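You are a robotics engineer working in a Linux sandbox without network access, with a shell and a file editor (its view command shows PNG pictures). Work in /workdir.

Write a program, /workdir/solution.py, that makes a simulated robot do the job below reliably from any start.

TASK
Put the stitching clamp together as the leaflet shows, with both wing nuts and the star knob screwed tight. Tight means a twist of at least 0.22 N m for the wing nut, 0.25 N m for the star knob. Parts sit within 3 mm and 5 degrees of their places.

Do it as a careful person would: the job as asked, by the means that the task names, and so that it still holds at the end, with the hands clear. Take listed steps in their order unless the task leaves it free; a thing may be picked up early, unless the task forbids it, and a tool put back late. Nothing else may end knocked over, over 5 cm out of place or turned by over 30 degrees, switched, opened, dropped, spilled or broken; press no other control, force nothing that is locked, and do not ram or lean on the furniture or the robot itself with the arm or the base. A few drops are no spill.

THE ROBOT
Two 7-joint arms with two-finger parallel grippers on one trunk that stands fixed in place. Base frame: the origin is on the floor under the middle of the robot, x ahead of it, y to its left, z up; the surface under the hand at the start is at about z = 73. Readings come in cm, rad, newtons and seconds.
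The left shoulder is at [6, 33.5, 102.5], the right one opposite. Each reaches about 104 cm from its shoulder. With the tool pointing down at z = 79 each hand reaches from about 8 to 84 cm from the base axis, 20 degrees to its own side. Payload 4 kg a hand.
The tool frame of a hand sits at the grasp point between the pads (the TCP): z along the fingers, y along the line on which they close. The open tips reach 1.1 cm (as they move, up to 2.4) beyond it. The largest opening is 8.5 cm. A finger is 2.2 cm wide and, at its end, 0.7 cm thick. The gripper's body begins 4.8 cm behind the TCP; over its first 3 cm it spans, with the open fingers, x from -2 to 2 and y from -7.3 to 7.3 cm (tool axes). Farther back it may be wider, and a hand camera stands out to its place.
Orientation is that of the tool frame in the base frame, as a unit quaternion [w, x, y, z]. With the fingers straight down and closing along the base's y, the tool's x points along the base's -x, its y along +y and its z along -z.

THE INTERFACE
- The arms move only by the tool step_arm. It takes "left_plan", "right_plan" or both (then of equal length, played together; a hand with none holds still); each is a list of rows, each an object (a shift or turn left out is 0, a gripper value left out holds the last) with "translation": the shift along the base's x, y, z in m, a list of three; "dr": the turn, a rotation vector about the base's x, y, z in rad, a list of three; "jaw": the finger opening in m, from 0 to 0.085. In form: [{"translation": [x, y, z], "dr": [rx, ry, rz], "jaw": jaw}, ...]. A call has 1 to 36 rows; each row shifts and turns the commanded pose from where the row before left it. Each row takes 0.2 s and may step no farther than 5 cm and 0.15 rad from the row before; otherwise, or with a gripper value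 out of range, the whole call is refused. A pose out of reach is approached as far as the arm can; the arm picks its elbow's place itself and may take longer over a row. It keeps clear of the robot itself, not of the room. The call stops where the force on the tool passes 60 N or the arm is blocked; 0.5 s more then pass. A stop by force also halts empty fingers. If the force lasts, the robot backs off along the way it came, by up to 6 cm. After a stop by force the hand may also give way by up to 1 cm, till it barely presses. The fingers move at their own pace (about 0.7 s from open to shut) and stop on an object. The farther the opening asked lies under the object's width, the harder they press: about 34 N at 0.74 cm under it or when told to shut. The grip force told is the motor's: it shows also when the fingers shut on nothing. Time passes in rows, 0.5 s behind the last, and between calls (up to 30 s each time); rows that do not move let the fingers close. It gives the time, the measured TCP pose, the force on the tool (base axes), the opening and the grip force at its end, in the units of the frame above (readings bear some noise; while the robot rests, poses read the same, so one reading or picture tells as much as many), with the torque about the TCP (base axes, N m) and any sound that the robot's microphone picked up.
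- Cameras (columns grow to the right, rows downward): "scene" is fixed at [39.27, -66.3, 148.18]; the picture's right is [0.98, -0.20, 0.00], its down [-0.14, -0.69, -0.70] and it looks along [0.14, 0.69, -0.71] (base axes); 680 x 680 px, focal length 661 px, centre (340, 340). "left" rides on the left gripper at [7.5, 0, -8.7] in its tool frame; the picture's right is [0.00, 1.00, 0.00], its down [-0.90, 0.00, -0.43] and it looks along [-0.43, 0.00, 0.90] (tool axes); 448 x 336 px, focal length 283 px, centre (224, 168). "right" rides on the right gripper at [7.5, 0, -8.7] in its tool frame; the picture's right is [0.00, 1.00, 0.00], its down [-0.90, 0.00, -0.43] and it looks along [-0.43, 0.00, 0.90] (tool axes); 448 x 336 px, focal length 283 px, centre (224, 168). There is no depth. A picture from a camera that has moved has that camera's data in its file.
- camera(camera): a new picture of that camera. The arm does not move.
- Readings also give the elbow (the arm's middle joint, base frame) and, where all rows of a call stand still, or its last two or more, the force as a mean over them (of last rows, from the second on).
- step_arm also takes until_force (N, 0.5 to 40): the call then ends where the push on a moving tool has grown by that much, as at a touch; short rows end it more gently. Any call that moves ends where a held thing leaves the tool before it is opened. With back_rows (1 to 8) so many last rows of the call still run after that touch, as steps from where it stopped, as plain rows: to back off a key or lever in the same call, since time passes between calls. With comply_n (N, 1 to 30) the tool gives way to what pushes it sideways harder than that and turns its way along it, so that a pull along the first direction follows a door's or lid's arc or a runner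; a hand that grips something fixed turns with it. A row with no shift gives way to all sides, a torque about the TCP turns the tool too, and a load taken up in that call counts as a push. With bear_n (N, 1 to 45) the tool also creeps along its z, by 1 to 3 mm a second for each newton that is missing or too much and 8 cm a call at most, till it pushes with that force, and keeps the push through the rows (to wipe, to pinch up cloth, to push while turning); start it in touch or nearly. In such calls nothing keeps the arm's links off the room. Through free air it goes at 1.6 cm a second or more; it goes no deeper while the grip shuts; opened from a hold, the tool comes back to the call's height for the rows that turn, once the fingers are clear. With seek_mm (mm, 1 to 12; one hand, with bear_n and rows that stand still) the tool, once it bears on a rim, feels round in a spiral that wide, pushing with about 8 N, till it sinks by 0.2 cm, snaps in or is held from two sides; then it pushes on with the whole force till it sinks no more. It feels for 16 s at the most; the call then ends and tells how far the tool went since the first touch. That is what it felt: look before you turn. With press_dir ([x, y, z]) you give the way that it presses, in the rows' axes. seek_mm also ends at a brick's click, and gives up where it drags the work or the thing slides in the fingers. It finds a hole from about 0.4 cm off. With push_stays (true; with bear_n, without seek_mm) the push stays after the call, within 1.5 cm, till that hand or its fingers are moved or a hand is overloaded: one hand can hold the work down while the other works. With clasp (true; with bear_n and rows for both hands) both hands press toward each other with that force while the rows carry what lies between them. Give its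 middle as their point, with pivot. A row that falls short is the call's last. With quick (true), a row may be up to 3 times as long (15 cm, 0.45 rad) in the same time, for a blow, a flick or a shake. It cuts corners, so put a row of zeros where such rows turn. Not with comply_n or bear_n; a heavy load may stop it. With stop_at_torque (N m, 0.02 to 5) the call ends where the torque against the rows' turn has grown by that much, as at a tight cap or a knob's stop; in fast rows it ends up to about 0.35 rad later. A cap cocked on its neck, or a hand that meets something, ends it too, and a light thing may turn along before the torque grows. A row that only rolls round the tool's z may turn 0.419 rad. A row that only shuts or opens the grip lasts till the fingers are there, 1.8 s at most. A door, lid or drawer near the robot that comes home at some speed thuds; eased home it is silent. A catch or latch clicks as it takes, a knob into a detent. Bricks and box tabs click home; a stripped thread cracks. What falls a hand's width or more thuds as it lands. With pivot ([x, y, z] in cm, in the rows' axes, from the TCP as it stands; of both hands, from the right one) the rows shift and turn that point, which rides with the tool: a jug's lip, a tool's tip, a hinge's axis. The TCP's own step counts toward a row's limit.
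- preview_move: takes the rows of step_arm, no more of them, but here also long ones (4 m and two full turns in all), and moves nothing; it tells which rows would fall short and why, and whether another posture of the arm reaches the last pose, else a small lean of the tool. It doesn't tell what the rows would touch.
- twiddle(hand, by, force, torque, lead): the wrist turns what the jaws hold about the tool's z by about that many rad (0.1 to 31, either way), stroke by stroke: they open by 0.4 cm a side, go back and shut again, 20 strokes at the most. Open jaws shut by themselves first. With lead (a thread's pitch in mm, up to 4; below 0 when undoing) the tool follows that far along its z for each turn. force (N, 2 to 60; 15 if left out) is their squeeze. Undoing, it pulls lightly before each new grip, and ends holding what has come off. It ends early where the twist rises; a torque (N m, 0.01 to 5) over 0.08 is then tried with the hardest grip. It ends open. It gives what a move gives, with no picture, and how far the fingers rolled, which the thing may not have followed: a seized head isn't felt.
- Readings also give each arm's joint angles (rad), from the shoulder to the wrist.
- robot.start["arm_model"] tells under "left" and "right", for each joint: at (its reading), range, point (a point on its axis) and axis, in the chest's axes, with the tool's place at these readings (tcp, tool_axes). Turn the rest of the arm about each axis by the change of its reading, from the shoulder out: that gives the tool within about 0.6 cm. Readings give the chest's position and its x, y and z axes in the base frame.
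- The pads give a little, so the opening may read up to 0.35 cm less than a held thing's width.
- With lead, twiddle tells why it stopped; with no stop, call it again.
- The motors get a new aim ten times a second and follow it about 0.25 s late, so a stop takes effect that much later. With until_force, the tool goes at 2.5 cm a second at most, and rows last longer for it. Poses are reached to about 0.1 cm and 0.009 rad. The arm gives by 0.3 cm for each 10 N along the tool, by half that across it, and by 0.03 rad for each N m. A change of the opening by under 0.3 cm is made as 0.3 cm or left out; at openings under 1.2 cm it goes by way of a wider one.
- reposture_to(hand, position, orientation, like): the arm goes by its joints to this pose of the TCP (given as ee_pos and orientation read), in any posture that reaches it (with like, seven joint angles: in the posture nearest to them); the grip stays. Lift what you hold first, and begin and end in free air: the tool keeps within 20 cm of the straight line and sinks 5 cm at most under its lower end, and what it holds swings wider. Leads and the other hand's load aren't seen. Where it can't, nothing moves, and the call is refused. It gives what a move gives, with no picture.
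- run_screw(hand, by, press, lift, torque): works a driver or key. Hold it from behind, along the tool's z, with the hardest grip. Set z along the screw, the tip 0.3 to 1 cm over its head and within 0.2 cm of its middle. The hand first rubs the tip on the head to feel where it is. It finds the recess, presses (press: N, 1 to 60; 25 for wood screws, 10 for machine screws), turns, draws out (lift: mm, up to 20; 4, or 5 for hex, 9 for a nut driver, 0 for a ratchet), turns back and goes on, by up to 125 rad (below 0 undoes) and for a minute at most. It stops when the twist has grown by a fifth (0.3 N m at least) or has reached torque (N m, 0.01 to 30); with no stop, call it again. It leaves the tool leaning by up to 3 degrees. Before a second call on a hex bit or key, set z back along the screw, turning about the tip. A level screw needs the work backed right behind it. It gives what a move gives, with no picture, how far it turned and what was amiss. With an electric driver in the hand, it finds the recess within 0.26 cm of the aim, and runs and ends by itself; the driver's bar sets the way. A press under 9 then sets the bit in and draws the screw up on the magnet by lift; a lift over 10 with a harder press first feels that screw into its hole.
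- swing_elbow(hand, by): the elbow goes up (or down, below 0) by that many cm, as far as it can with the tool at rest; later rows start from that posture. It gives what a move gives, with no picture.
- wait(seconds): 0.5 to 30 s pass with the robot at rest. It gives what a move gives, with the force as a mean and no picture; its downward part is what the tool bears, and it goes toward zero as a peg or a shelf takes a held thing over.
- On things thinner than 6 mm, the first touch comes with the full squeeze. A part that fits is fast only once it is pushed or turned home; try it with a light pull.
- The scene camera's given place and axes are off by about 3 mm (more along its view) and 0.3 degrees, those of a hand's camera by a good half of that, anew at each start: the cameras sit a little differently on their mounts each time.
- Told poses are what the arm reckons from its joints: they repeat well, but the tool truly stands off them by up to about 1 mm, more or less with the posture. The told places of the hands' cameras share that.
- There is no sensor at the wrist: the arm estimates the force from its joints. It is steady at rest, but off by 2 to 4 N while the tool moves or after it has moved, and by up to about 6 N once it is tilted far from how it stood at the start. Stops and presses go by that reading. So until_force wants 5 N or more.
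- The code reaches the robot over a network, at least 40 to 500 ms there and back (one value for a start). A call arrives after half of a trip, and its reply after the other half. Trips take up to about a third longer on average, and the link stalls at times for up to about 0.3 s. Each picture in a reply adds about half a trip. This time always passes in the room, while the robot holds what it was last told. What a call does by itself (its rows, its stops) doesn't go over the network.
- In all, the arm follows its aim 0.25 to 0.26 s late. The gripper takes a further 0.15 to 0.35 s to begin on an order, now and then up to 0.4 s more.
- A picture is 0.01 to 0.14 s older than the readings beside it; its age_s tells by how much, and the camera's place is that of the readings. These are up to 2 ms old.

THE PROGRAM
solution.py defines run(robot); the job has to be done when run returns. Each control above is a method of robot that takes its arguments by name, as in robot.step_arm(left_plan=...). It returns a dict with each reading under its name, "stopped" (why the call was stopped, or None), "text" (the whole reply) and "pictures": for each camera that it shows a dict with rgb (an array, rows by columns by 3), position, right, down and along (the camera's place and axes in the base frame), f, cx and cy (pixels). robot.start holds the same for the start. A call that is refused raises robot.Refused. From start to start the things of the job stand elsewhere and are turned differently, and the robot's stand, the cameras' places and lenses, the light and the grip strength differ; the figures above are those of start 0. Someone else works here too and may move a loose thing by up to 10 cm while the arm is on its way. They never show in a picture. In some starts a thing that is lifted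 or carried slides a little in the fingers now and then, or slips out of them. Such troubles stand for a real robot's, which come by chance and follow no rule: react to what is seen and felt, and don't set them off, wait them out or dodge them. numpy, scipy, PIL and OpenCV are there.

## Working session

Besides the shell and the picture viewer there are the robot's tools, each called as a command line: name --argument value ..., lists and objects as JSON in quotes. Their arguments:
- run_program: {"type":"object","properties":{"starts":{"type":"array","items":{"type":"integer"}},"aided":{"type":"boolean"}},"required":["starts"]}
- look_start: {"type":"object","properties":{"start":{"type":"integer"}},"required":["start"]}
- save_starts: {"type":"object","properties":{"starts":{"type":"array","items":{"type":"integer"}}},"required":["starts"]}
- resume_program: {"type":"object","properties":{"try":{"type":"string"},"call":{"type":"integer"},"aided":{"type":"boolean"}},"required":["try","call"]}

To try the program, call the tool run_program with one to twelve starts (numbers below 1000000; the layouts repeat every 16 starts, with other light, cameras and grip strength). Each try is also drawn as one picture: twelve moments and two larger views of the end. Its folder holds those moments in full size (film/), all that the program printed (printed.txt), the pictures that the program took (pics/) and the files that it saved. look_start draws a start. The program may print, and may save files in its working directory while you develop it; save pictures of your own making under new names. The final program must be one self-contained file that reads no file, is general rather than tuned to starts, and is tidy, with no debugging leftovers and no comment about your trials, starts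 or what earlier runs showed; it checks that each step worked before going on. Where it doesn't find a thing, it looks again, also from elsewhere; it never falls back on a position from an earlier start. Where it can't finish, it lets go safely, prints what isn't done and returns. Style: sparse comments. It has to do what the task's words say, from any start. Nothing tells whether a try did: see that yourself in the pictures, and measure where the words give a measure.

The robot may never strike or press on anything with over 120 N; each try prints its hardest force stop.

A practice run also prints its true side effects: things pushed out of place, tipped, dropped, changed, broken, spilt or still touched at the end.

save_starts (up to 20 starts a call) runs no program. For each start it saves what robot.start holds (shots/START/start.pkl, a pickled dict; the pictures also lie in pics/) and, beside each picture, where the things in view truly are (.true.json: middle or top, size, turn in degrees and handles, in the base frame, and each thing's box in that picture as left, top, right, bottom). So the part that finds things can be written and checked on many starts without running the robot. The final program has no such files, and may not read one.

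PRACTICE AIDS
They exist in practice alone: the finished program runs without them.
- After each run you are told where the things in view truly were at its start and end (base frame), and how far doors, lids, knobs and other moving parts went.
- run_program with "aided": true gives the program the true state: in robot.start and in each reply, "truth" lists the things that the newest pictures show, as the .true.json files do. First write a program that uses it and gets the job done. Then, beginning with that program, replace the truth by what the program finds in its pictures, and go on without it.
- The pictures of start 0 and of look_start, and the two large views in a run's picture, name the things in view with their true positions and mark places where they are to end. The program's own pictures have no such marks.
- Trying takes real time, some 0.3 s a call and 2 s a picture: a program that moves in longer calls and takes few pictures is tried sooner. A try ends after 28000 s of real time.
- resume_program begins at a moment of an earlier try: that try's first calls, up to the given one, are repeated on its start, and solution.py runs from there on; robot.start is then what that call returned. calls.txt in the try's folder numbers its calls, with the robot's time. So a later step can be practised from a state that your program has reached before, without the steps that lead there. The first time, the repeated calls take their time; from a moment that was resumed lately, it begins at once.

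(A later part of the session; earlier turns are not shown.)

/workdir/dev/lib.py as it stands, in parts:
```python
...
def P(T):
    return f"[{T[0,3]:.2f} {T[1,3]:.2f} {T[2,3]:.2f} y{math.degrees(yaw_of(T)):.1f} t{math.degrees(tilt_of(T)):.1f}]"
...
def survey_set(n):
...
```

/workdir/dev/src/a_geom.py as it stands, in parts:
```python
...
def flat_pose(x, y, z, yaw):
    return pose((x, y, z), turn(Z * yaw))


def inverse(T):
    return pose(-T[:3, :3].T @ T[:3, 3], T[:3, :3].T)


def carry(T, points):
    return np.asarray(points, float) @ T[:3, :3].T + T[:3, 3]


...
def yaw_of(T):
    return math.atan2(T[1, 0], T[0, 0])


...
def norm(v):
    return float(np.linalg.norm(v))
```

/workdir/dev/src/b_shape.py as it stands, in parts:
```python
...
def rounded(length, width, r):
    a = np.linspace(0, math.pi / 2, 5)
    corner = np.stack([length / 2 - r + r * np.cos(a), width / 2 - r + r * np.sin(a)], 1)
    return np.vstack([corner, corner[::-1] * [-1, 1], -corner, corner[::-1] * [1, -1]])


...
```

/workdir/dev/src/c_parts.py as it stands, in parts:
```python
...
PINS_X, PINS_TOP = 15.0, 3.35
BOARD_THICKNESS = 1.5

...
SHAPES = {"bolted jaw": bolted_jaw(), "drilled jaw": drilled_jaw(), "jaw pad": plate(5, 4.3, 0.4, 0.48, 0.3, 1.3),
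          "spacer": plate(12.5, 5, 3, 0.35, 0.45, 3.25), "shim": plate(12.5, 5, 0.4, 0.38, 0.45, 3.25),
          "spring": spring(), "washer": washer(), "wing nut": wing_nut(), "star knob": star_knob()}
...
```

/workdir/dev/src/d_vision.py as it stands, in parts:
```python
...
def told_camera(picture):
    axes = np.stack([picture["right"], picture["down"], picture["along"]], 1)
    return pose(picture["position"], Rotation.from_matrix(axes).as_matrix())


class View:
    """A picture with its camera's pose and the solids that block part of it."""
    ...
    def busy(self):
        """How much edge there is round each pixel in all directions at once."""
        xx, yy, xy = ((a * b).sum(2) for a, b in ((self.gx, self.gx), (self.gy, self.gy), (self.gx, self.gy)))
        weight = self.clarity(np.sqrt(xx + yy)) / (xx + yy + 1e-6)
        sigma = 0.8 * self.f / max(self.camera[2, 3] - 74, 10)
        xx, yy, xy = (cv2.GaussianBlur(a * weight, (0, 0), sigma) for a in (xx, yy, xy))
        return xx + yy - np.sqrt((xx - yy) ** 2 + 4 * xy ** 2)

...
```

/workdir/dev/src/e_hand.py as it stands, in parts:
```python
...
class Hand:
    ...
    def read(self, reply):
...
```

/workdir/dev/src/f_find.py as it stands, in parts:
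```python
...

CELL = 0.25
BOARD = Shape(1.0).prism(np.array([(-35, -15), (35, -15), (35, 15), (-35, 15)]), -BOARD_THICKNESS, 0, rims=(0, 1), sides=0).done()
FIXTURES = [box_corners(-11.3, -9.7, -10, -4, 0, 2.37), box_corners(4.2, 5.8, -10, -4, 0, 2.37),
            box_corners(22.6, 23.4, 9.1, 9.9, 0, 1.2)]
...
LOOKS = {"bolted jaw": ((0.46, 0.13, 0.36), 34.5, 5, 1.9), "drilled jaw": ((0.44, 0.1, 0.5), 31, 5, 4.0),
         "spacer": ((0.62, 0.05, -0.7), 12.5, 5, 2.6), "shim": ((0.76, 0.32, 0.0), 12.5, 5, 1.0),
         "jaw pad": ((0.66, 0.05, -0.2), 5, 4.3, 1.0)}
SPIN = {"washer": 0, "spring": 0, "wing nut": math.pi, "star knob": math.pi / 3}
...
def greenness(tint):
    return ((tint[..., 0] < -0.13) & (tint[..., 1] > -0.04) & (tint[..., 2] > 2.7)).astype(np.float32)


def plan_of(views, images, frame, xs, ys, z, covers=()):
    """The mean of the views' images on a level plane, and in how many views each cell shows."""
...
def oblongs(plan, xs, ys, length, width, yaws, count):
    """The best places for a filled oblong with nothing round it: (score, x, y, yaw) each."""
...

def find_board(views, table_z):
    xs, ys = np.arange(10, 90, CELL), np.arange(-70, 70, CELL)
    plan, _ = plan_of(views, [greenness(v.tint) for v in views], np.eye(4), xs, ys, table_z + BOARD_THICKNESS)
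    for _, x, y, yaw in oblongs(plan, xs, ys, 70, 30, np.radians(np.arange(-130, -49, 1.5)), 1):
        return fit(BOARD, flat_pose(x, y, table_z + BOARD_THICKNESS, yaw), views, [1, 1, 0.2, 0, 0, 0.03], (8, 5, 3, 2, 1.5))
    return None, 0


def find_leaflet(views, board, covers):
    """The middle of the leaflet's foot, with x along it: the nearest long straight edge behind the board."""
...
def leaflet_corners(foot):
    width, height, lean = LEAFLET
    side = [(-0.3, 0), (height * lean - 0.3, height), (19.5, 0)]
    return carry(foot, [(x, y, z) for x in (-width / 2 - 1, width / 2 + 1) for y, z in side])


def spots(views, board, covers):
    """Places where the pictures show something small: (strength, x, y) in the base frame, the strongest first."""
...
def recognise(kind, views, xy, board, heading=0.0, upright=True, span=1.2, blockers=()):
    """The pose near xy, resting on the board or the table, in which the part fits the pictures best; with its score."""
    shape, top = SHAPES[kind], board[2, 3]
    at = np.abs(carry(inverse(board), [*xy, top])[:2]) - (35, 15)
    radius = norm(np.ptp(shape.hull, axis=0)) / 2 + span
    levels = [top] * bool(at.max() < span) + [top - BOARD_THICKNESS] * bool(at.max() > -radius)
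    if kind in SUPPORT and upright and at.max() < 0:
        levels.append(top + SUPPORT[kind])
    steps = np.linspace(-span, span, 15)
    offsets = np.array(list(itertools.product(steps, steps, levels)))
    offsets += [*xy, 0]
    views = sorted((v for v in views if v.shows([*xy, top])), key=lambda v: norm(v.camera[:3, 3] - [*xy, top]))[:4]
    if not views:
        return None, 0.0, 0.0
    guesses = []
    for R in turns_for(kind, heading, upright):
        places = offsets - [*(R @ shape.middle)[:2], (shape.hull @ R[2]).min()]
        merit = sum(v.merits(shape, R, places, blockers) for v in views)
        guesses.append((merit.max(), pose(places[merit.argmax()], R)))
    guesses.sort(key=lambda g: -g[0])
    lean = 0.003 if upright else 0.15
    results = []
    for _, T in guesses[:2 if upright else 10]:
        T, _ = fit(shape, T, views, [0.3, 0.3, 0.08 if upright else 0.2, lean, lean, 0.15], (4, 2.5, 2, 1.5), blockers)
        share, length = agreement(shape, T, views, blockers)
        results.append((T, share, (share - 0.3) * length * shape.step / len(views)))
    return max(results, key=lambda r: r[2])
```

```bash
cd /workdir/dev; python - <<'EOF'
s=open('src/f_find.py').read()
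s=s.replace('''def find_board(views, table_z):''','''def find_board(views):''')
s=s.replace("table_z + BOARD_THICKNESS","BOARD_TOP").replace("[1, 1, 0.2, 0, 0, 0.03]","[1, 1, 0, 0, 0, 0.03]")
s=s.replace("CELL = 0.25\n","CELL = 0.25\nBOARD_TOP = TABLE + BOARD_THICKNESS\n")
s=s.replace("max(self.camera[2, 3] - 74, 10)","x")
s+='''

def bodies(kind, T):
    return [carry(T, corners) for corners in SHAPES[kind].corners]


def find_large(kind, views, board, covers):
    """Looks for a part by its colour, then fits its shape: a list of (pose, share, evidence), the best first."""
    colour, length, width, height = LOOKS[kind]
    images = []
    for view in views:
        green = greenness(view.tint) > 0
        reference = np.median(view.tint[green], 0) if green.sum() > 2000 else (-0.28, 0.1, 4.55)
        images.append(np.exp(-0.5 * (((view.tint - reference - colour) / (0.1, 0.1, 0.45)) ** 2).sum(2)).astype(np.float32))
    xs, ys = np.arange(-55, 55, CELL), np.arange(-19, 34, CELL)
    plan, _ = plan_of(views, images, board, xs, ys, height, covers)
    step = 1.5 if length > 20 else 5
    results = []
    for _, x, y, yaw in oblongs(plan, xs, ys, length, width, np.radians(np.arange(0, 180, step)), 3):
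        place = board @ flat_pose(x, y, 0, yaw)
        results.append(identify(kind, views, place[:2, 3], board, yaw_of(place), span=2.0))
    return sorted(results, key=lambda r: -r[2])


def identify(kind, views, xy, board, heading=0.0, span=1.2, blockers=()):
    """Tries the part upright and, if that isn't convincing, leaning or lying."""
    best = recognise(kind, views, xy, board, heading, True, span, blockers)
    if 0.15 < best[1] < 0.68:
        other = recognise(kind, views, xy, board, heading, False, span, blockers)
        if other[1] > best[1] + 0.05:
            return other
    return best
'''
open('src/f_find.py','w').write(s)
s=open('src/c_parts.py').read()
s=s.replace("BOARD_THICKNESS = 1.5","TABLE, BOARD_THICKNESS = 73.0, 1.5")
open('src/c_parts.py','w').write(s)
s=open('src/d_vision.py').read()
s=s.replace("max(self.camera[2, 3] - 74, 10)","max(self.camera[2, 3] - BOARD_TOP, 10)")
open('src/d_vision.py','w').write(s)
EOF
cat > off7.py <<'EOF'
from lib import *
import time
cv2.setNumThreads(1)
for n in map(int,sys.argv[1:]) if sys.argv[1:] else range(16,32):
    V,tags,things,meta=survey_set(n); S=V[:8]; t0=time.time()
    B0,s0=find_board([View(p,told_camera(p)) for p in meta['start']['pictures'].values()])
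    B,s=find_board(S); b=things['board'][0]
    print(f"{n} board {P(B0)} {s0:.2f} {P(B)} {s:.2f} true {b['centre'][:2]} {b['yaw']} {time.time()-t0:.1f}s"); t0=time.time()
    covers=[]
    for k in LOOKS:
        rs=find_large(k,S,B,covers); t=things[k][0]; T=rs[0][0]
        e=norm(carry(T,SHAPES[k].middle)[:2]-t['centre'][:2])
        print(f"   {k:12s} {P(T)} err {e:.2f} yaw {t['yaw']} tilt {t['tilt']}",[(round(r[1],2),round(r[2],1)) for r in rs],f'{time.time()-t0:.1f}s'); t0=time.time()
        covers+=bodies(k,T)
EOF
export OMP_NUM_THREADS=1 OPENBLAS_NUM_THREADS=1; python off7.py 16 17 18 19 20 21 22 23 > /tmp/a.txt & python off7.py 24 25 26 27 28 29 30 31 > /tmp/b.txt; wait; cat /tmp/a.txt /tmp/b.txt
```

```text
16 board [56.42 1.89 74.50 y-88.8 t0.0] 0.57 [56.37 1.69 74.50 y-89.2 t0.0] 0.45 true [56.4, 1.8] -89.0 0.6s
   bolted jaw   [60.38 2.68 74.39 y-88.8 t0.1] err 0.03 yaw -89.0 tilt 0 [(0.89, 24.0), (0.71, 15.9), (0.61, 12.3)] 2.5s
   drilled jaw  [49.39 2.71 76.87 y-88.8 t0.3] err 0.02 yaw -89.0 tilt 0 [(0.88, 13.9), (0.72, 9.6), (0.58, 6.6)] 1.8s
   spacer       [68.76 33.42 74.34 y36.2 t0.1] err 0.04 yaw 36.0 tilt 0 [(0.9, 12.0), (0.42, 2.7), (0.51, 2.3)] 1.0s
   shim         [55.33 29.33 75.23 y-88.8 t0.0] err 0.04 yaw -89.0 tilt 0 [(0.97, 14.7), (0.49, 4.0), (0.45, 3.3)] 1.2s
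   jaw pad      [46.32 29.14 75.25 y91.2 t0.0] err 0.05 yaw -89.0 tilt 0 [(0.92, 7.8)] 0.2s
17 board [46.56 4.21 74.50 y-91.1 t0.0] 0.54 [47.88 4.13 74.50 y-90.7 t0.0] 0.53 true [47.9, 4.1] -91.0 0.5s
   bolted jaw   [51.87 4.92 74.45 y-90.9 t0.1] err 0.11 yaw -91.0 tilt 0 [(0.8, 20.7), (0.63, 13.4), (0.54, 9.9)] 4.0s
   drilled jaw  [40.88 5.29 76.85 y-90.9 t0.2] err 0.09 yaw -91.0 tilt 0 [(0.84, 13.4), (0.67, 9.3), (0.58, 6.9)] 3.0s
   spacer       [56.81 31.63 74.36 y-88.7 t0.1] err 0.17 yaw -89.0 tilt 0 [(0.88, 13.2), (0.43, 2.8), (0.42, 2.5)] 1.6s
   shim         [47.79 31.74 75.27 y-90.8 t0.2] err 0.10 yaw -91.0 tilt 0 [(0.94, 14.6), (0.46, 3.6), (0.46, 3.5)] 1.4s
   jaw pad      [38.78 31.89 75.29 y89.5 t0.0] err 0.12 yaw -91.0 tilt 0 [(0.82, 6.6)] 0.2s
18 board [42.57 -0.48 74.50 y-89.8 t0.0] 0.48 [42.63 -0.36 74.50 y-89.9 t0.0] 0.55 true [42.5, -0.4] -90.0 0.5s
   bolted jaw   [46.51 0.35 74.45 y-89.9 t0.1] err 0.05 yaw -90.0 tilt 0 [(0.93, 25.4), (0.7, 14.8), (0.63, 12.6)] 2.6s
   drilled jaw  [35.48 0.61 76.80 y-89.9 t0.5] err 0.02 yaw -90.0 tilt 0 [(0.84, 13.4), (0.72, 9.6), (0.63, 6.8)] 1.8s
   spacer       [55.05 31.32 74.40 y-22.8 t0.2] err 0.05 yaw 157.0 tilt 0 [(0.95, 10.9), (0.79, 8.2), (0.6, 5.4)] 1.0s
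   shim         [41.95 27.11 75.26 y-89.9 t0.0] err 0.05 yaw -90.0 tilt 0 [(0.98, 14.9), (0.46, 3.4), (0.46, 3.2)] 1.3s
   jaw pad      [32.93 27.11 75.32 y90.0 t0.0] err 0.07 yaw -90.0 tilt 0 [(0.89, 7.4)] 0.2s
19 board [50.96 6.13 74.50 y-89.8 t0.0] 0.63 [51.16 6.84 74.50 y-90.0 t0.0] 0.51 true [51.1, 6.6] -90.0 0.5s
   bolted jaw   [53.53 4.75 74.39 y90.5 t0.4] err 0.11 yaw 91.0 tilt 0 [(0.75, 18.2), (0.59, 10.1), (0.52, 9.7)] 3.9s
   drilled jaw  [44.08 7.65 76.86 y-89.9 t0.3] err 0.06 yaw -90.0 tilt 0 [(0.79, 12.2), (0.63, 7.6), (0.52, 4.7)] 3.1s
   spacer       [66.89 40.78 74.57 y-95.4 t18.1] err 0.46 yaw -105.0 tilt 16 [(0.61, 3.2), (0.49, 2.5), (0.44, 2.1)] 1.0s
   shim         [50.50 34.19 75.24 y-89.7 t0.0] err 0.09 yaw -90.0 tilt 0 [(0.97, 15.4), (0.5, 4.5), (0.52, 4.3)] 1.5s
   jaw pad      [41.50 34.15 75.27 y90.2 t0.0] err 0.05 yaw -90.0 tilt 0 [(0.94, 8.1)] 0.2s
20 board [47.21 5.78 74.50 y-90.5 t0.0] 0.56 [47.46 5.72 74.50 y-91.2 t0.0] 0.55 true [47.3, 5.6] -91.0 0.6s
   bolted jaw   [51.35 6.33 74.48 y-91.1 t0.1] err 0.05 yaw -91.0 tilt 0 [(0.8, 22.0), (0.6, 11.9), (0.57, 10.2)] 5.9s
   drilled jaw  [40.35 6.90 76.57 y-91.3 t0.2] err 0.21 yaw -91.0 tilt 0 [(0.71, 11.3), (0.68, 8.5), (0.59, 6.2)] 3.0s
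   spacer       [59.91 34.22 74.25 y-75.9 t0.2] err 0.02 yaw -76.0 tilt 0 [(0.8, 8.8), (0.46, 2.5), (0.38, 1.8)] 1.3s
   shim         [47.35 33.18 75.24 y-91.2 t0.1] err 0.10 yaw -91.0 tilt 0 [(0.93, 14.1), (0.47, 3.5), (0.45, 3.4)] 1.4s
   jaw pad      [38.37 33.39 75.31 y88.9 t0.0] err 0.11 yaw -91.0 tilt 0 [(0.87, 7.2)] 0.2s
21 board [47.47 -5.57 74.50 y-88.7 t0.0] 0.53 [47.52 -5.64 74.50 y-89.0 t0.0] 0.57 true [47.5, -5.6] -89.0 0.5s
   bolted jaw   [51.48 -4.72 74.47 y-88.8 t0.1] err 0.08 yaw -89.0 tilt 0 [(0.85, 22.5), (0.69, 13.6), (0.54, 10.8)] 2.3s
   drilled jaw  [40.46 -4.69 76.91 y-88.9 t0.5] err 0.04 yaw -89.0 tilt 0 [(0.91, 14.8), (0.72, 10.0), (0.6, 8.6)] 1.5s
   spacer       [57.33 24.66 74.41 y-5.8 t0.1] err 0.09 yaw -6.0 tilt 0 [(0.91, 12.3), (0.5, 4.5), (0.5, 3.6)] 1.4s
   shim         [46.47 21.92 75.31 y-88.8 t0.1] err 0.04 yaw -89.0 tilt 0 [(0.95, 14.1), (0.49, 3.9), (0.46, 3.5)] 1.4s
   jaw pad      [37.44 21.71 75.23 y91.4 t0.0] err 0.06 yaw -89.0 tilt 0 [(0.91, 7.7)] 0.2s
22 board [42.34 9.47 74.50 y-89.9 t0.0] 0.55 [42.45 9.44 74.50 y-90.4 t0.0] 0.54 true [42.5, 9.6] -90.0 0.6s
   bolted jaw   [46.47 10.39 74.51 y-90.0 t0.2] err 0.08 yaw -90.0 tilt 0 [(0.74, 18.5), (0.63, 10.7), (0.36, 2.0)] 2.3s
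   drilled jaw  [35.50 10.66 76.93 y-89.8 t2.4] err 0.07 yaw -90.0 tilt 0 [(0.84, 12.8), (0.58, 6.7), (0.32, 0.5)] 2.0s
   spacer       [59.07 39.42 73.79 y-92.6 t20.3] err 0.09 yaw 88.0 tilt 20 [(0.86, 12.2), (0.47, 3.7), (0.46, 3.4)] 3.2s
   shim         [42.00 37.09 75.28 y-90.2 t0.1] err 0.01 yaw -90.0 tilt 0 [(0.98, 13.9), (0.47, 3.6), (0.47, 3.3)] 1.9s
   jaw pad      [33.01 37.14 75.33 y89.8 t0.0] err 0.04 yaw -90.0 tilt 0 [(0.91, 7.7)] 0.3s
23 board [46.70 3.89 74.50 y-89.4 t0.0] 0.60 [46.89 3.73 74.50 y-89.2 t0.0] 0.57 true [46.7, 3.8] -89.0 0.6s
   bolted jaw   [50.76 4.58 74.43 y-89.1 t0.1] err 0.06 yaw -89.0 tilt 0 [(0.84, 21.7), (0.66, 14.3), (0.57, 10.8)] 4.7s
   drilled jaw  [39.71 4.73 76.69 y-89.1 t0.4] err 0.04 yaw -89.0 tilt 0 [(0.86, 13.8), (0.76, 11.1), (0.64, 7.1)] 3.4s
   spacer       [58.93 38.19 74.36 y70.5 t0.1] err 0.03 yaw -109.0 tilt 0 [(0.89, 9.0), (0.46, 3.5), (0.41, 2.0)] 1.2s
   shim         [45.82 31.30 75.26 y-89.1 t0.1] err 0.02 yaw -89.0 tilt 0 [(0.96, 14.1), (0.46, 3.4), (0.46, 3.3)] 1.5s
   jaw pad      [36.83 31.19 75.35 y90.9 t0.0] err 0.09 yaw -89.0 tilt 0 [(0.91, 7.7)] 0.2s
24 board [36.06 -1.61 74.50 y-90.2 t0.0] 0.72 [36.31 -1.28 74.50 y-90.5 t0.0] 0.52 true [36.2, -1.5] -90.0 0.6s
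   bolted jaw   [45.29 -0.38 74.46 y91.8 t0.2] err 0.03 yaw 92.0 tilt 0 [(0.86, 18.7), (0.6, 11.3), (0.58, 9.7)] 4.1s
   drilled jaw  [29.15 -0.40 76.86 y-90.5 t0.6] err 0.05 yaw -90.0 tilt 0 [(0.89, 14.7), (0.71, 9.5), (0.56, 6.3)] 1.8s
   spacer       [47.85 32.05 74.43 y-41.6 t0.2] err 0.07 yaw -42.0 tilt 0 [(0.94, 11.9), (0.72, 7.7), (0.49, 4.2)] 1.2s
   shim         [35.89 26.04 75.30 y-90.5 t0.0] err 0.05 yaw -90.0 tilt 0 [(0.98, 15.5), (0.49, 4.2), (0.48, 3.9)] 1.2s
   jaw pad      [26.89 26.10 75.26 y89.5 t0.0] err 0.01 yaw -90.0 tilt 0 [(0.88, 7.3)] 0.1s
25 board [37.29 -10.48 74.50 y-90.3 t0.0] 0.60 [37.52 -10.47 74.50 y-90.0 t0.0] 0.53 true [37.5, -10.4] -90.0 0.4s
   bolted jaw   [44.15 -8.64 74.48 y84.8 t0.1] err 0.16 yaw 85.0 tilt 0 [(0.89, 21.4), (0.65, 14.2), (0.59, 9.9)] 3.7s
   drilled jaw  [30.41 -9.38 76.95 y-90.0 t0.4] err 0.09 yaw -90.0 tilt 0 [(0.8, 13.8), (0.63, 8.0), (0.51, 5.8)] 2.6s
   spacer       [49.73 23.43 74.30 y13.9 t0.2] err 0.08 yaw 14.0 tilt 0 [(0.82, 10.4), (0.45, 3.3), (0.47, 2.9)] 1.5s
   shim         [36.89 17.14 75.29 y-90.1 t0.1] err 0.12 yaw -90.0 tilt 0 [(0.92, 13.5), (0.46, 3.5), (0.4, 2.2)] 1.3s
   jaw pad      [27.75 17.06 74.82 y90.2 t0.0] err 0.26 yaw -90.0 tilt 0 [(0.76, 5.7)] 0.2s
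26 board [57.08 0.33 74.50 y-89.2 t0.0] 0.49 [57.48 -0.09 74.50 y-89.4 t0.0] 0.47 true [57.4, -0.1] -89.0 0.5s
   bolted jaw   [61.38 0.78 74.46 y-89.0 t0.1] err 0.07 yaw -89.0 tilt 0 [(0.82, 21.6), (0.57, 10.8), (0.54, 9.4)] 5.7s
   drilled jaw  [50.39 0.84 76.93 y-89.1 t0.2] err 0.04 yaw -89.0 tilt 0 [(0.83, 13.0), (0.67, 8.4), (0.56, 6.3)] 2.8s
   spacer       [72.25 33.26 74.36 y-33.8 t11.8] err 0.06 yaw -34.0 tilt 13 [(0.77, 5.7), (0.44, 1.9), (0.14, -2.5)] 0.9s
   shim         [56.44 27.49 75.30 y-89.1 t0.1] err 0.10 yaw -89.0 tilt 0 [(0.93, 13.7), (0.44, 2.9), (0.44, 2.8)] 1.3s
   jaw pad      [47.45 27.34 75.30 y91.1 t0.0] err 0.07 yaw -89.0 tilt 0 [(0.83, 6.7)] 0.2s
27 board [42.40 -9.70 74.50 y-88.9 t0.0] 0.60 [42.73 -10.13 74.50 y-88.9 t0.0] 0.50 true [42.6, -9.8] -89.0 0.5s
   bolted jaw   [46.55 -9.08 74.41 y-88.9 t0.0] err 0.09 yaw -89.0 tilt 0 [(0.84, 25.3), (0.69, 14.4), (0.59, 13.6)] 2.1s
   drilled jaw  [35.52 -9.02 76.83 y-88.8 t0.4] err 0.03 yaw -89.0 tilt 0 [(0.81, 14.1), (0.65, 8.6), (0.51, 6.0)] 2.5s
   spacer       [53.63 24.86 74.29 y35.5 t0.2] err 0.14 yaw 35.0 tilt 0 [(0.85, 10.4), (0.44, 2.7), (0.48, 1.9)] 1.5s
   shim         [41.55 17.54 75.20 y-89.0 t0.1] err 0.08 yaw -89.0 tilt 0 [(0.95, 13.5), (0.45, 3.0), (0.4, 1.8)] 1.4s
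   jaw pad      [32.52 17.35 75.20 y90.9 t0.0] err 0.17 yaw -89.0 tilt 0 [(0.88, 7.1)] 0.2s
28 board [52.24 -5.21 74.50 y-90.1 t0.0] 0.58 [52.52 -5.11 74.50 y-90.0 t0.0] 0.54 true [52.5, -5.4] -90.0 0.5s
   bolted jaw   [64.22 -10.16 74.43 y93.5 t0.1] err 0.17 yaw 94.0 tilt 0 [(0.84, 20.6), (0.66, 13.0), (0.47, 6.8)] 4.5s
   drilled jaw  [45.40 -4.39 76.83 y-90.0 t0.3] err 0.10 yaw -90.0 tilt 0 [(0.79, 10.5), (0.6, 8.3), (0.69, 8.2)] 3.0s
   spacer       [66.28 26.20 74.32 y-41.2 t0.1] err 0.02 yaw 139.0 tilt 0 [(0.95, 10.5), (0.54, 4.1), (0.54, 4.1)] 1.2s
   shim         [51.93 22.08 75.20 y-90.0 t0.0] err 0.08 yaw -90.0 tilt 0 [(0.94, 14.5), (0.48, 4.0), (0.49, 4.0)] 1.5s
   jaw pad      [42.88 22.07 75.25 y90.0 t0.0] err 0.12 yaw -90.0 tilt 0 [(0.91, 7.5)] 0.2s
29 board [46.51 10.05 74.50 y-92.7 t0.0] 0.70 [46.76 9.58 74.50 y-92.8 t0.0] 0.58 true [46.8, 9.7] -93.0 0.6s
   bolted jaw   [50.75 10.31 74.49 y-92.6 t0.1] err 0.05 yaw -93.0 tilt 0 [(0.87, 24.8), (0.64, 11.4), (0.49, 7.2)] 2.0s
   drilled jaw  [39.71 11.08 76.96 y-92.6 t2.9] err 0.11 yaw -93.0 tilt 0 [(0.94, 14.4), (0.78, 11.1), (0.39, 2.1)] 2.2s
   spacer       [62.01 42.83 74.26 y80.1 t0.1] err 0.17 yaw -100.0 tilt 0 [(0.94, 14.7), (0.64, 7.4), (0.56, 6.0)] 2.5s
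   shim         [47.50 37.27 75.18 y-92.6 t1.8] err 0.07 yaw -93.0 tilt 0 [(0.98, 15.2), (0.62, 7.0), (0.54, 5.3)] 2.8s
   jaw pad      [38.48 37.72 75.19 y87.5 t0.1] err 0.12 yaw -93.0 tilt 0 [(0.92, 7.9), (0.35, 0.6)] 0.9s
30 board [47.08 2.72 74.50 y-89.5 t0.0] 0.55 [47.04 1.98 74.50 y-89.7 t0.0] 0.55 true [47.0, 1.9] -89.0 0.6s
   bolted jaw   [51.04 2.79 74.38 y-89.5 t0.1] err 0.09 yaw -89.0 tilt 0 [(0.83, 21.6), (0.64, 13.5), (0.58, 10.9)] 4.6s
   drilled jaw  [39.99 2.92 76.79 y-89.5 t0.4] err 0.12 yaw -89.0 tilt 0 [(0.87, 14.0), (0.72, 9.8), (0.6, 7.2)] 2.0s
   spacer       [60.32 33.16 74.38 y45.1 t0.1] err 0.13 yaw -135.0 tilt 0 [(0.95, 11.2), (0.52, 3.3), (0.51, 2.9)] 1.2s
   shim         [46.23 29.51 75.24 y-89.4 t0.1] err 0.12 yaw -89.0 tilt 0 [(0.94, 13.6), (0.46, 3.4), (0.45, 3.2)] 1.5s
   jaw pad      [37.26 29.45 75.33 y90.8 t0.0] err 0.16 yaw -89.0 tilt 0 [(0.88, 7.3)] 0.2s
31 board [51.82 -0.39 74.50 y-87.9 t0.0] 0.43 [51.93 -0.91 74.50 y-88.5 t0.0] 0.53 true [51.8, -0.8] -88.0 0.5s
   bolted jaw   [65.14 0.22 73.50 y90.0 t0.6] err 0.39 yaw 90.0 tilt 0 [(0.71, 17.0), (0.6, 12.1), (0.53, 8.4)] 4.5s
   drilled jaw  [44.74 0.04 76.92 y-88.4 t0.3] err 0.06 yaw -88.0 tilt 0 [(0.82, 11.5), (0.67, 7.9), (0.55, 5.2)] 3.1s
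   spacer       [54.64 8.22 74.34 y-90.2 t0.2] err 0.04 yaw 90.0 tilt 0 [(0.85, 10.2), (0.43, 2.4), (0.41, 2.4)] 1.7s
   shim         [50.50 26.73 75.23 y-88.5 t0.0] err 0.03 yaw -88.0 tilt 0 [(0.96, 14.5), (0.45, 3.2), (0.45, 3.1)] 1.5s
   jaw pad      [41.52 26.52 75.30 y91.3 t0.0] err 0.12 yaw -88.0 tilt 0 [(0.91, 7.5)] 0.2s
```

```bash
cd /workdir/dev; python - <<'EOF'
s=open('src/f_find.py').read()
s=s.replace('''    levels = [top] * bool(at.max() < span) + [top - BOARD_THICKNESS] * bool(at.max() > -radius)''','''    levels = [top] * bool(at.max() < span) + [TABLE] * bool(at.max() > (-span if upright else -radius))''')
s=s.replace("radius = norm(np.ptp(shape.hull, axis=0)) / 2 + span","radius = norm(np.ptp(shape.hull, axis=0)) / 2")
a=s.index("    results = []\n    for _, x, y, yaw in oblongs(plan")
s=s[:a]+'''    places = [board @ flat_pose(*one[1:3], 0, one[3])
              for one in oblongs(plan, xs, ys, length, width, np.radians(np.arange(0, 180, step)), 3)]
    return identify(kind, views, places, board, span=2.0)


def identify(kind, views, places, board, span=1.2, blockers=()):
    """The best fit at any of the places: upright or, if that isn't convincing, leaning or lying."""
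    def best(upright):
        fits = [recognise(kind, views, T[:2, 3], board, yaw_of(T), upright, span, blockers) for T in places]
        return max(fits, key=lambda r: r[2], default=(None, 0.0, 0.0))

    standing = best(True)
    other = best(False) if standing[1] < 0.68 else standing
    return other if other[1] > standing[1] + 0.05 else standing
'''
s=s.replace("a list of (pose, share, evidence), the best first.","its pose, share of outline on edges and evidence.")
s=s.replace("np.array([(-35, -15), (35, -15), (35, 15), (-35, 15)])","rounded(69.8, 29.7, 0.1)")
open('src/f_find.py','w').write(s)
EOF
cat > off8.py <<'EOF'
from lib import *
import time
cv2.setNumThreads(1)
ims=[]
for n in map(int,sys.argv[2:]):
    V,tags,things,meta=survey_set(n); S=V[:8]; t0=time.time()
    B,s=find_board(S); b=things['board'][0]
    covers=[]
    for k in LOOKS:
        T=find_large(k,S,B,covers)[0]; covers+=bodies(k,T)
    F=find_leaflet(S,B,covers+[carry(B,BOARD.hull)]); covers+=[leaflet_corners(F)]+[carry(B,f) for f in FIXTURES[:2]]
    print(n,P(B),round(s,2),b['centre'],f'{time.time()-t0:.1f}s'); t0=time.time()
    sp=spots(S,B,covers)
    for st,x,y in sp:
        near=[(k,t['tilt']) for k in SPIN for t in things[k] if math.dist(t['centre'][:2],(x,y))<1.5]
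        r={k:recognise(k,S,(x,y),B) for k in SPIN}
        print(f"   {st:.2f} {carry(inverse(B),[x,y,0])[:2].round(1)} {near}",' '.join(f"{k[-4:]} {v[1]:.2f}/{v[2]:.1f}" for k,v in r.items()))
    for k in SPIN:
        for t in things[k]:
            d=min(math.dist(t['centre'][:2],p[1:]) for p in sp)
            if d>.8: print('   MISS',k,round(d,1))
    print(f'   {time.time()-t0:.1f}s')
EOF
export OMP_NUM_THREADS=1 OPENBLAS_NUM_THREADS=1; python off8.py a 17 18 21 22 > /tmp/a.txt & python off8.py b 24 26 28 29 > /tmp/b.txt; wait; cat /tmp/a.txt /tmp/b.txt | cut -c1-130 | awk '/^[0-9]/{c=0} {c++; if(c<14 || /MISS/ || /\(/) print}'
```

```text
17 [47.87 4.18 74.50 y-90.9 t0.0] 0.88 [47.9, 4.1, 74.9] 3.6s
   0.59 [29.2 -4.2] [('wing nut', 0)] sher 0.45/1.5 ring 0.61/1.2  nut 0.84/7.7 knob 0.31/0.3
   0.58 [26.5 -9.5] [('washer', 0)] sher 0.94/7.3 ring 0.54/1.0  nut 0.39/1.4 knob 0.24/-1.4
   0.57 [32.  -9.5] [('washer', 0)] sher 0.95/7.4 ring 0.56/1.1  nut 0.40/1.4 knob 0.33/0.7
   0.56 [21.  -9.5] [('washer', 0)] sher 0.95/7.5 ring 0.42/0.6  nut 0.37/1.0 knob 0.22/-1.7
   0.55 [ 2.3 -0.5] [('wing nut', 0)] sher 0.40/1.1 ring 0.52/1.1  nut 0.80/7.2 knob 0.27/-0.7
   0.53 [  6.5 -12.8] [('spring', 0)] sher 0.47/1.9 ring 0.68/2.4  nut 0.42/1.9 knob 0.27/-0.6
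   0.41 [30.8 -5.3] [] sher 0.45/1.7 ring 0.61/1.2  nut 0.84/7.7 knob 0.21/-1.4
   0.35 [38.   7.7] [] sher 0.31/0.1 ring 0.37/0.3  nut 0.36/0.9 knob 0.36/1.4
   0.35 [28. -3.] [] sher 0.43/1.5 ring 0.61/1.2  nut 0.84/7.7 knob 0.19/-2.2
   0.35 [38.  5.] [('star knob', 46)] sher 0.30/-0.1 ring 0.36/0.3  nut 0.38/1.2 knob 0.40/2.2
   0.35 [14.3 -5. ] [] sher 0.30/-0.1 ring 0.33/0.1  nut 0.30/-0.0 knob 0.28/-0.5
   0.35 [23.5 10. ] [] sher 0.21/-1.0 ring 0.23/-0.4  nut 0.24/-0.9 knob 0.15/-3.4
   0.30 [36.8  6.2] [('star knob', 46)] sher 0.32/0.2 ring 0.47/0.8  nut 0.38/1.3 knob 0.40/2.2
18 [42.50 -0.43 74.50 y-89.9 t0.0] 0.87 [42.5, -0.4, 74.9] 3.6s
   0.60 [26.5 -9.5] [('washer', 0)] sher 0.93/7.3 ring 0.60/1.4  nut 0.40/1.4 knob 0.20/-2.3
   0.59 [21.  -9.5] [('washer', 0)] sher 0.94/7.3 ring 0.44/0.8  nut 0.35/0.8 knob 0.20/-2.3
   0.59 [32.  -9.5] [('washer', 0)] sher 0.93/7.2 ring 0.60/1.4  nut 0.42/1.8 knob 0.35/1.2
   0.58 [27.8 -1.5] [('wing nut', 0)] sher 0.51/2.4 ring 0.53/1.0  nut 0.85/8.0 knob 0.28/-0.4
   0.56 [ 36.2 -13. ] [('wing nut', 0)] sher 0.52/2.5 ring 0.58/1.5  nut 0.82/8.0 knob 0.32/0.3
   0.56 [22.5  5.5] [('spring', 0)] sher 0.42/1.3 ring 0.74/1.7  nut 0.49/2.5 knob 0.25/-0.8
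   0.49 [ 36.  -11.2] [('wing nut', 0)] sher 0.51/2.5 ring 0.61/1.7  nut 0.82/8.0 knob 0.31/0.3
   0.44 [23.5 10.2] [] sher 0.30/0.0 ring 0.35/0.2  nut 0.31/0.1 knob 0.24/-1.3
   0.43 [29.5 -2. ] [] sher 0.45/1.7 ring 0.51/0.9  nut 0.59/4.2 knob 0.25/-1.1
   0.42 [26.5 13.8] [] sher 0.28/-0.3 ring 0.34/0.2  nut 0.37/0.9 knob 0.31/0.2
   0.41 [ 35.2 -14.5] [] sher 0.52/2.5 ring 0.47/1.0  nut 0.49/2.8 knob 0.32/0.5
   0.40 [14.2 -5. ] [] sher 0.30/0.0 ring 0.28/-0.1  nut 0.29/-0.1 knob 0.30/-0.1
   0.37 [23.8 12. ] [('star knob', 0)] sher 0.38/0.9 ring 0.37/0.4  nut 0.46/2.4 knob 0.86/12.6
   MISS star knob 1.2
21 [47.47 -5.58 74.50 y-88.9 t0.0] 0.84 [47.5, -5.6, 74.9] 3.1s
   0.56 [ 4.5 13.7] [('spring', 0)] sher 0.43/1.5 ring 0.59/2.0  nut 0.46/2.6 knob 0.28/-0.5
   0.55 [21.  -9.5] [('washer', 0)] sher 0.94/7.1 ring 0.47/0.9  nut 0.36/0.9 knob 0.22/-1.7
   0.54 [26.5 -9.5] [('washer', 0)] sher 0.93/7.2 ring 0.51/1.0  nut 0.35/0.7 knob 0.21/-2.1
   0.54 [  0.8 -16.3] [('wing nut', 31)] sher 0.48/2.1 ring 0.47/1.0  nut 0.50/2.9 knob 0.28/-0.4
   0.53 [16.3 13.5] [('wing nut', 0)] sher 0.57/3.2 ring 0.52/1.1  nut 0.79/7.2 knob 0.39/1.8
   0.51 [32.2 -9.2] [('washer', 0)] sher 0.93/7.2 ring 0.58/1.4  nut 0.37/1.1 knob 0.34/0.7
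   0.42 [-26.5  15. ] [] sher 0.23/-0.8 ring 0.39/0.6  nut 0.38/1.3 knob 0.25/-1.1
   0.39 [-16.   -5.2] [] sher 0.25/-0.6 ring 0.34/0.2  nut 0.31/0.1 knob 0.29/-0.1
   0.36 [-33.3   2.7] [] sher 0.34/0.5 ring 0.22/-0.3  nut 0.35/0.7 knob 0.27/-0.8
   0.36 [ -0.5 -15. ] [] sher 0.48/2.1 ring 0.49/1.1  nut 0.51/3.1 knob 0.30/-0.0
   0.36 [15.  14.7] [] sher 0.50/1.7 ring 0.55/1.1  nut 0.68/4.3 knob 0.31/0.2
   0.35 [-33.5  -3.2] [] sher 0.25/-0.5 ring 0.28/-0.1  nut 0.23/-1.0 knob 0.26/-0.7
   MISS star knob 2.1
22 [42.49 9.57 74.50 y-90.0 t0.0] 0.8 [42.5, 9.6, 74.9] 4.9s
   0.62 [32.2 -4.8] [('spring', 0)] sher 0.52/2.5 ring 0.63/1.4  nut 0.43/1.8 knob 0.33/0.6
   0.60 [32.  -9.5] [('washer', 0)] sher 0.75/5.1 ring 0.46/0.7  nut 0.35/0.7 knob 0.25/-1.1
   0.59 [21.  -9.5] [('washer', 0)] sher 0.85/6.3 ring 0.36/0.3  nut 0.29/-0.2 knob 0.18/-2.7
   0.58 [26.5 -9.5] [('washer', 0)] sher 0.74/5.0 ring 0.41/0.5  nut 0.32/0.4 knob 0.20/-2.3
   0.58 [35.8 -3.2] [('wing nut', 0)] sher 0.41/1.2 ring 0.55/1.1  nut 0.75/6.7 knob 0.30/0.1
   0.51 [  5.3 -17.2] [('wing nut', 120)] sher 0.49/2.2 ring 0.49/1.4  nut 0.48/2.8 knob 0.32/0.4
   0.50 [ 13.5 -19. ] [] sher 0.34/0.4 ring 0.39/0.7  nut 0.28/-0.3 knob 0.24/-1.1
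   0.47 [-34.5  14. ] [] sher 0.40/1.1 ring 0.40/0.6  nut 0.34/0.6 knob 0.28/-0.5
   0.42 [-23.2  15. ] [] sher 0.43/1.5 ring 0.39/0.5  nut 0.35/0.7 knob 0.28/-0.5
   0.41 [  6.5 -16. ] [] sher 0.37/0.9 ring 0.48/1.2  nut 0.38/1.3 knob 0.24/-1.4
   0.41 [36.  -1.5] [] sher 0.43/1.4 ring 0.48/0.7  nut 0.55/3.7 knob 0.29/-0.2
   0.38 [-33.2  -3.5] [] sher 0.27/-0.3 ring 0.38/0.3  nut 0.42/1.8 knob 0.28/-0.5
   MISS star knob 7.9
24 [36.17 -1.41 74.50 y-90.5 t0.0] 0.79 [36.2, -1.5, 74.9] 3.6s
   0.60 [19.3 13.5] [('wing nut', 0)] sher 0.43/1.5 ring 0.56/1.2  nut 0.78/6.9 knob 0.32/0.3
   0.58 [21.  -9.5] [('washer', 0)] sher 0.90/6.8 ring 0.40/0.6  nut 0.33/0.5 knob 0.20/-2.0
   0.55 [16.3 -0.2] [('wing nut', 0)] sher 0.37/0.8 ring 0.49/0.8  nut 0.73/6.2 knob 0.25/-1.2
   0.50 [ 21.8 -14. ] [('spring', 0)] sher 0.37/0.7 ring 0.53/1.4  nut 0.40/1.6 knob 0.28/-0.5
   0.49 [ 26.3 -10. ] [('washer', 0)] sher 0.87/6.5 ring 0.47/0.9  nut 0.36/0.9 knob 0.19/-2.4
   0.49 [32.  -9.5] [('washer', 0)] sher 0.73/4.9 ring 0.59/1.2  nut 0.36/0.9 knob 0.35/1.1
   0.37 [19.8 15.3] [] sher 0.40/1.2 ring 0.48/0.9  nut 0.54/3.7 knob 0.32/0.3
   0.35 [23.8 10. ] [] sher 0.33/0.3 ring 0.30/-0.0  nut 0.37/1.0 knob 0.50/4.5
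   0.32 [17.5 13.8] [] sher 0.49/2.2 ring 0.35/0.2  nut 0.46/2.3 knob 0.33/0.6
   0.31 [ 22.  -15.8] [] sher 0.34/0.5 ring 0.48/1.2  nut 0.33/0.4 knob 0.26/-0.8
   0.31 [-16.2  -4.5] [] sher 0.27/-0.3 ring 0.33/0.1  nut 0.31/0.1 knob 0.25/-1.1
   0.30 [ 21.3 -11.2] [] sher 0.86/6.3 ring 0.28/-0.1  nut 0.28/-0.3 knob 0.21/-1.6
   0.27 [ 23.  -12.7] [('spring', 0)] sher 0.36/0.6 ring 0.54/1.5  nut 0.42/1.8 knob 0.21/-1.5
   0.27 [27.5 -8.7] [('washer', 0)] sher 0.73/5.0 ring 0.43/0.6  nut 0.36/0.8 knob 0.19/-2.4
   MISS star knob 2.1
26 [57.42 -0.04 74.50 y-89.0 t0.0] 0.85 [57.4, -0.1, 74.9] 4.4s
   0.59 [21.  -9.5] [('washer', 0)] sher 0.94/7.3 ring 0.43/0.7  nut 0.34/0.6 knob 0.21/-1.7
   0.58 [ 36.  -13.2] [('wing nut', 0)] sher 0.59/3.3 ring 0.52/1.1  nut 0.80/7.6 knob 0.28/-0.5
   0.57 [ 5.  13.2] [('wing nut', 0)] sher 0.51/2.3 ring 0.46/1.1  nut 0.74/6.7 knob 0.30/-0.0
   0.56 [26.5 -9.5] [('washer', 0)] sher 0.92/7.2 ring 0.49/0.9  nut 0.37/1.0 knob 0.20/-2.1
   0.56 [32.  -9.5] [('washer', 0)] sher 0.93/7.2 ring 0.57/1.2  nut 0.35/0.8 knob 0.30/0.0
   0.54 [ 12.2 -15.7] [('spring', 90)] sher 0.52/2.5 ring 0.40/0.6  nut 0.54/3.6 knob 0.40/2.3
   0.50 [ 12.2 -18.2] [('spring', 90)] sher 0.50/2.3 ring 0.47/0.9  nut 0.58/3.9 knob 0.35/1.0
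   0.44 [ 35.  -14.8] [('wing nut', 0)] sher 0.55/2.9 ring 0.56/1.3  nut 0.80/7.6 knob 0.23/-1.5
   0.39 [33.7  2. ] [] sher 0.23/-0.8 ring 0.36/0.3  nut 0.38/1.2 knob 0.31/0.3
   0.39 [14.2 -5.2] [] sher 0.24/-0.7 ring 0.28/-0.1  nut 0.31/0.2 knob 0.26/-0.9
   0.39 [ 13.5 -17. ] [('spring', 90)] sher 0.46/1.9 ring 0.47/1.0  nut 0.58/3.8 knob 0.33/0.7
   0.38 [ 3.7 14.5] [] sher 0.46/1.9 ring 0.36/0.4  nut 0.46/2.7 knob 0.28/-0.5
   0.24 [32.2  3. ] [('star knob', 0)] sher 0.25/-0.6 ring 0.35/0.2  nut 0.39/1.3 knob 0.80/11.3
   MISS spring 1.1
   MISS star knob 1.4
28 [52.39 -5.38 74.50 y-90.0 t0.0] 0.62 [52.5, -5.4, 74.9] 3.2s
   0.57 [19.   2.3] [('wing nut', 0)] sher 0.43/1.5 ring 0.48/0.8  nut 0.78/6.9 knob 0.21/-1.6
   0.54 [20.7 -9.5] [('washer', 0)] sher 0.91/7.0 ring 0.40/0.5  nut 0.32/0.4 knob 0.18/-2.6
   0.52 [  9.7 -13. ] [('spring', 0)] sher 0.41/1.2 ring 0.70/2.1  nut 0.50/2.9 knob 0.23/-1.3
   0.50 [26.2 -9.5] [('washer', 0)] sher 0.90/6.9 ring 0.54/1.2  nut 0.33/0.4 knob 0.17/-3.0
   0.47 [32.  -9.2] [('washer', 0)] sher 0.89/6.8 ring 0.53/1.1  nut 0.32/0.3 knob 0.30/0.1
   0.47 [-12.7  13.5] [] sher 0.30/0.0 ring 0.28/-0.1  nut 0.29/-0.1 knob 0.17/-2.5
   0.43 [ 24. -16.] [] sher 0.38/0.9 ring 0.31/0.1  nut 0.34/0.5 knob 0.36/1.3
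   0.42 [-16.  -5.] [] sher 0.24/-0.7 ring 0.28/-0.1  nut 0.33/0.4 knob 0.29/-0.2
   0.42 [35.7  4.5] [('wing nut', 0)] sher 0.45/1.6 ring 0.53/1.0  nut 0.76/6.9 knob 0.29/-0.1
   0.39 [-26.2  15.5] [] sher 0.26/-0.4 ring 0.45/1.1  nut 0.37/1.1 knob 0.31/0.2
   0.39 [22.7 10.2] [] sher 0.24/-0.7 ring 0.34/0.2  nut 0.30/0.1 knob 0.25/-1.1
   0.38 [ 21.5 -16. ] [('star knob', 47)] sher 0.36/0.7 ring 0.38/0.5  nut 0.40/1.5 knob 0.36/1.4
   0.26 [ 11.  -11.7] [('spring', 0)] sher 0.42/1.3 ring 0.70/2.1  nut 0.50/2.9 knob 0.26/-0.8
   0.25 [ 22.7 -17.2] [('star knob', 47)] sher 0.38/0.9 ring 0.34/0.2  nut 0.35/0.8 knob 0.36/1.4
   MISS star knob 0.9
29 [46.72 9.72 74.50 y-92.6 t0.0] 0.81 [46.8, 9.7, 74.9] 2.7s
   0.61 [22.2 14. ] [('wing nut', 0)] sher 0.45/1.7 ring 0.62/1.8  nut 0.87/8.4 knob 0.31/0.2
   0.58 [32.  -9.3] [('washer', 0)] sher 0.96/7.6 ring 0.56/1.1  nut 0.43/1.9 knob 0.34/0.8
   0.58 [ 14.8 -14.3] [('wing nut', 0)] sher 0.51/2.4 ring 0.52/1.5  nut 0.85/8.9 knob 0.42/2.8
   0.56 [21.  -9.5] [('washer', 0)] sher 0.94/7.3 ring 0.49/1.1  nut 0.38/1.1 knob 0.23/-1.6
   0.56 [26.5 -9.5] [('washer', 0)] sher 0.95/6.6 ring 0.48/0.7  nut 0.40/1.3 knob 0.21/-1.7
   0.55 [17.3 -1.8] [('spring', 0)] sher 0.36/0.7 ring 0.72/1.9  nut 0.48/2.7 knob 0.24/-1.2
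   0.49 [21.8 15.8] [] sher 0.46/1.9 ring 0.45/0.9  nut 0.64/5.0 knob 0.23/-1.6
   0.46 [ 13.3 -15.3] [] sher 0.50/2.3 ring 0.55/1.6  nut 0.62/5.3 knob 0.37/1.6
   0.45 [35.2 17.3] [('star knob', 63)] sher 0.44/1.7 ring 0.56/1.6  nut 0.39/1.1 knob 0.37/1.4
   0.42 [33.5 16.5] [('star knob', 63)] sher 0.40/1.1 ring 0.44/0.9  nut 0.41/1.5 knob 0.37/1.4
   0.41 [35.5 15.5] [('star knob', 63)] sher 0.44/1.7 ring 0.43/0.7  nut 0.44/2.1 knob 0.37/1.3
   0.41 [-26.5  13.5] [] sher 0.33/0.3 ring 0.54/1.4  nut 0.44/2.0 knob 0.28/-0.5
   MISS star knob 1.1
```

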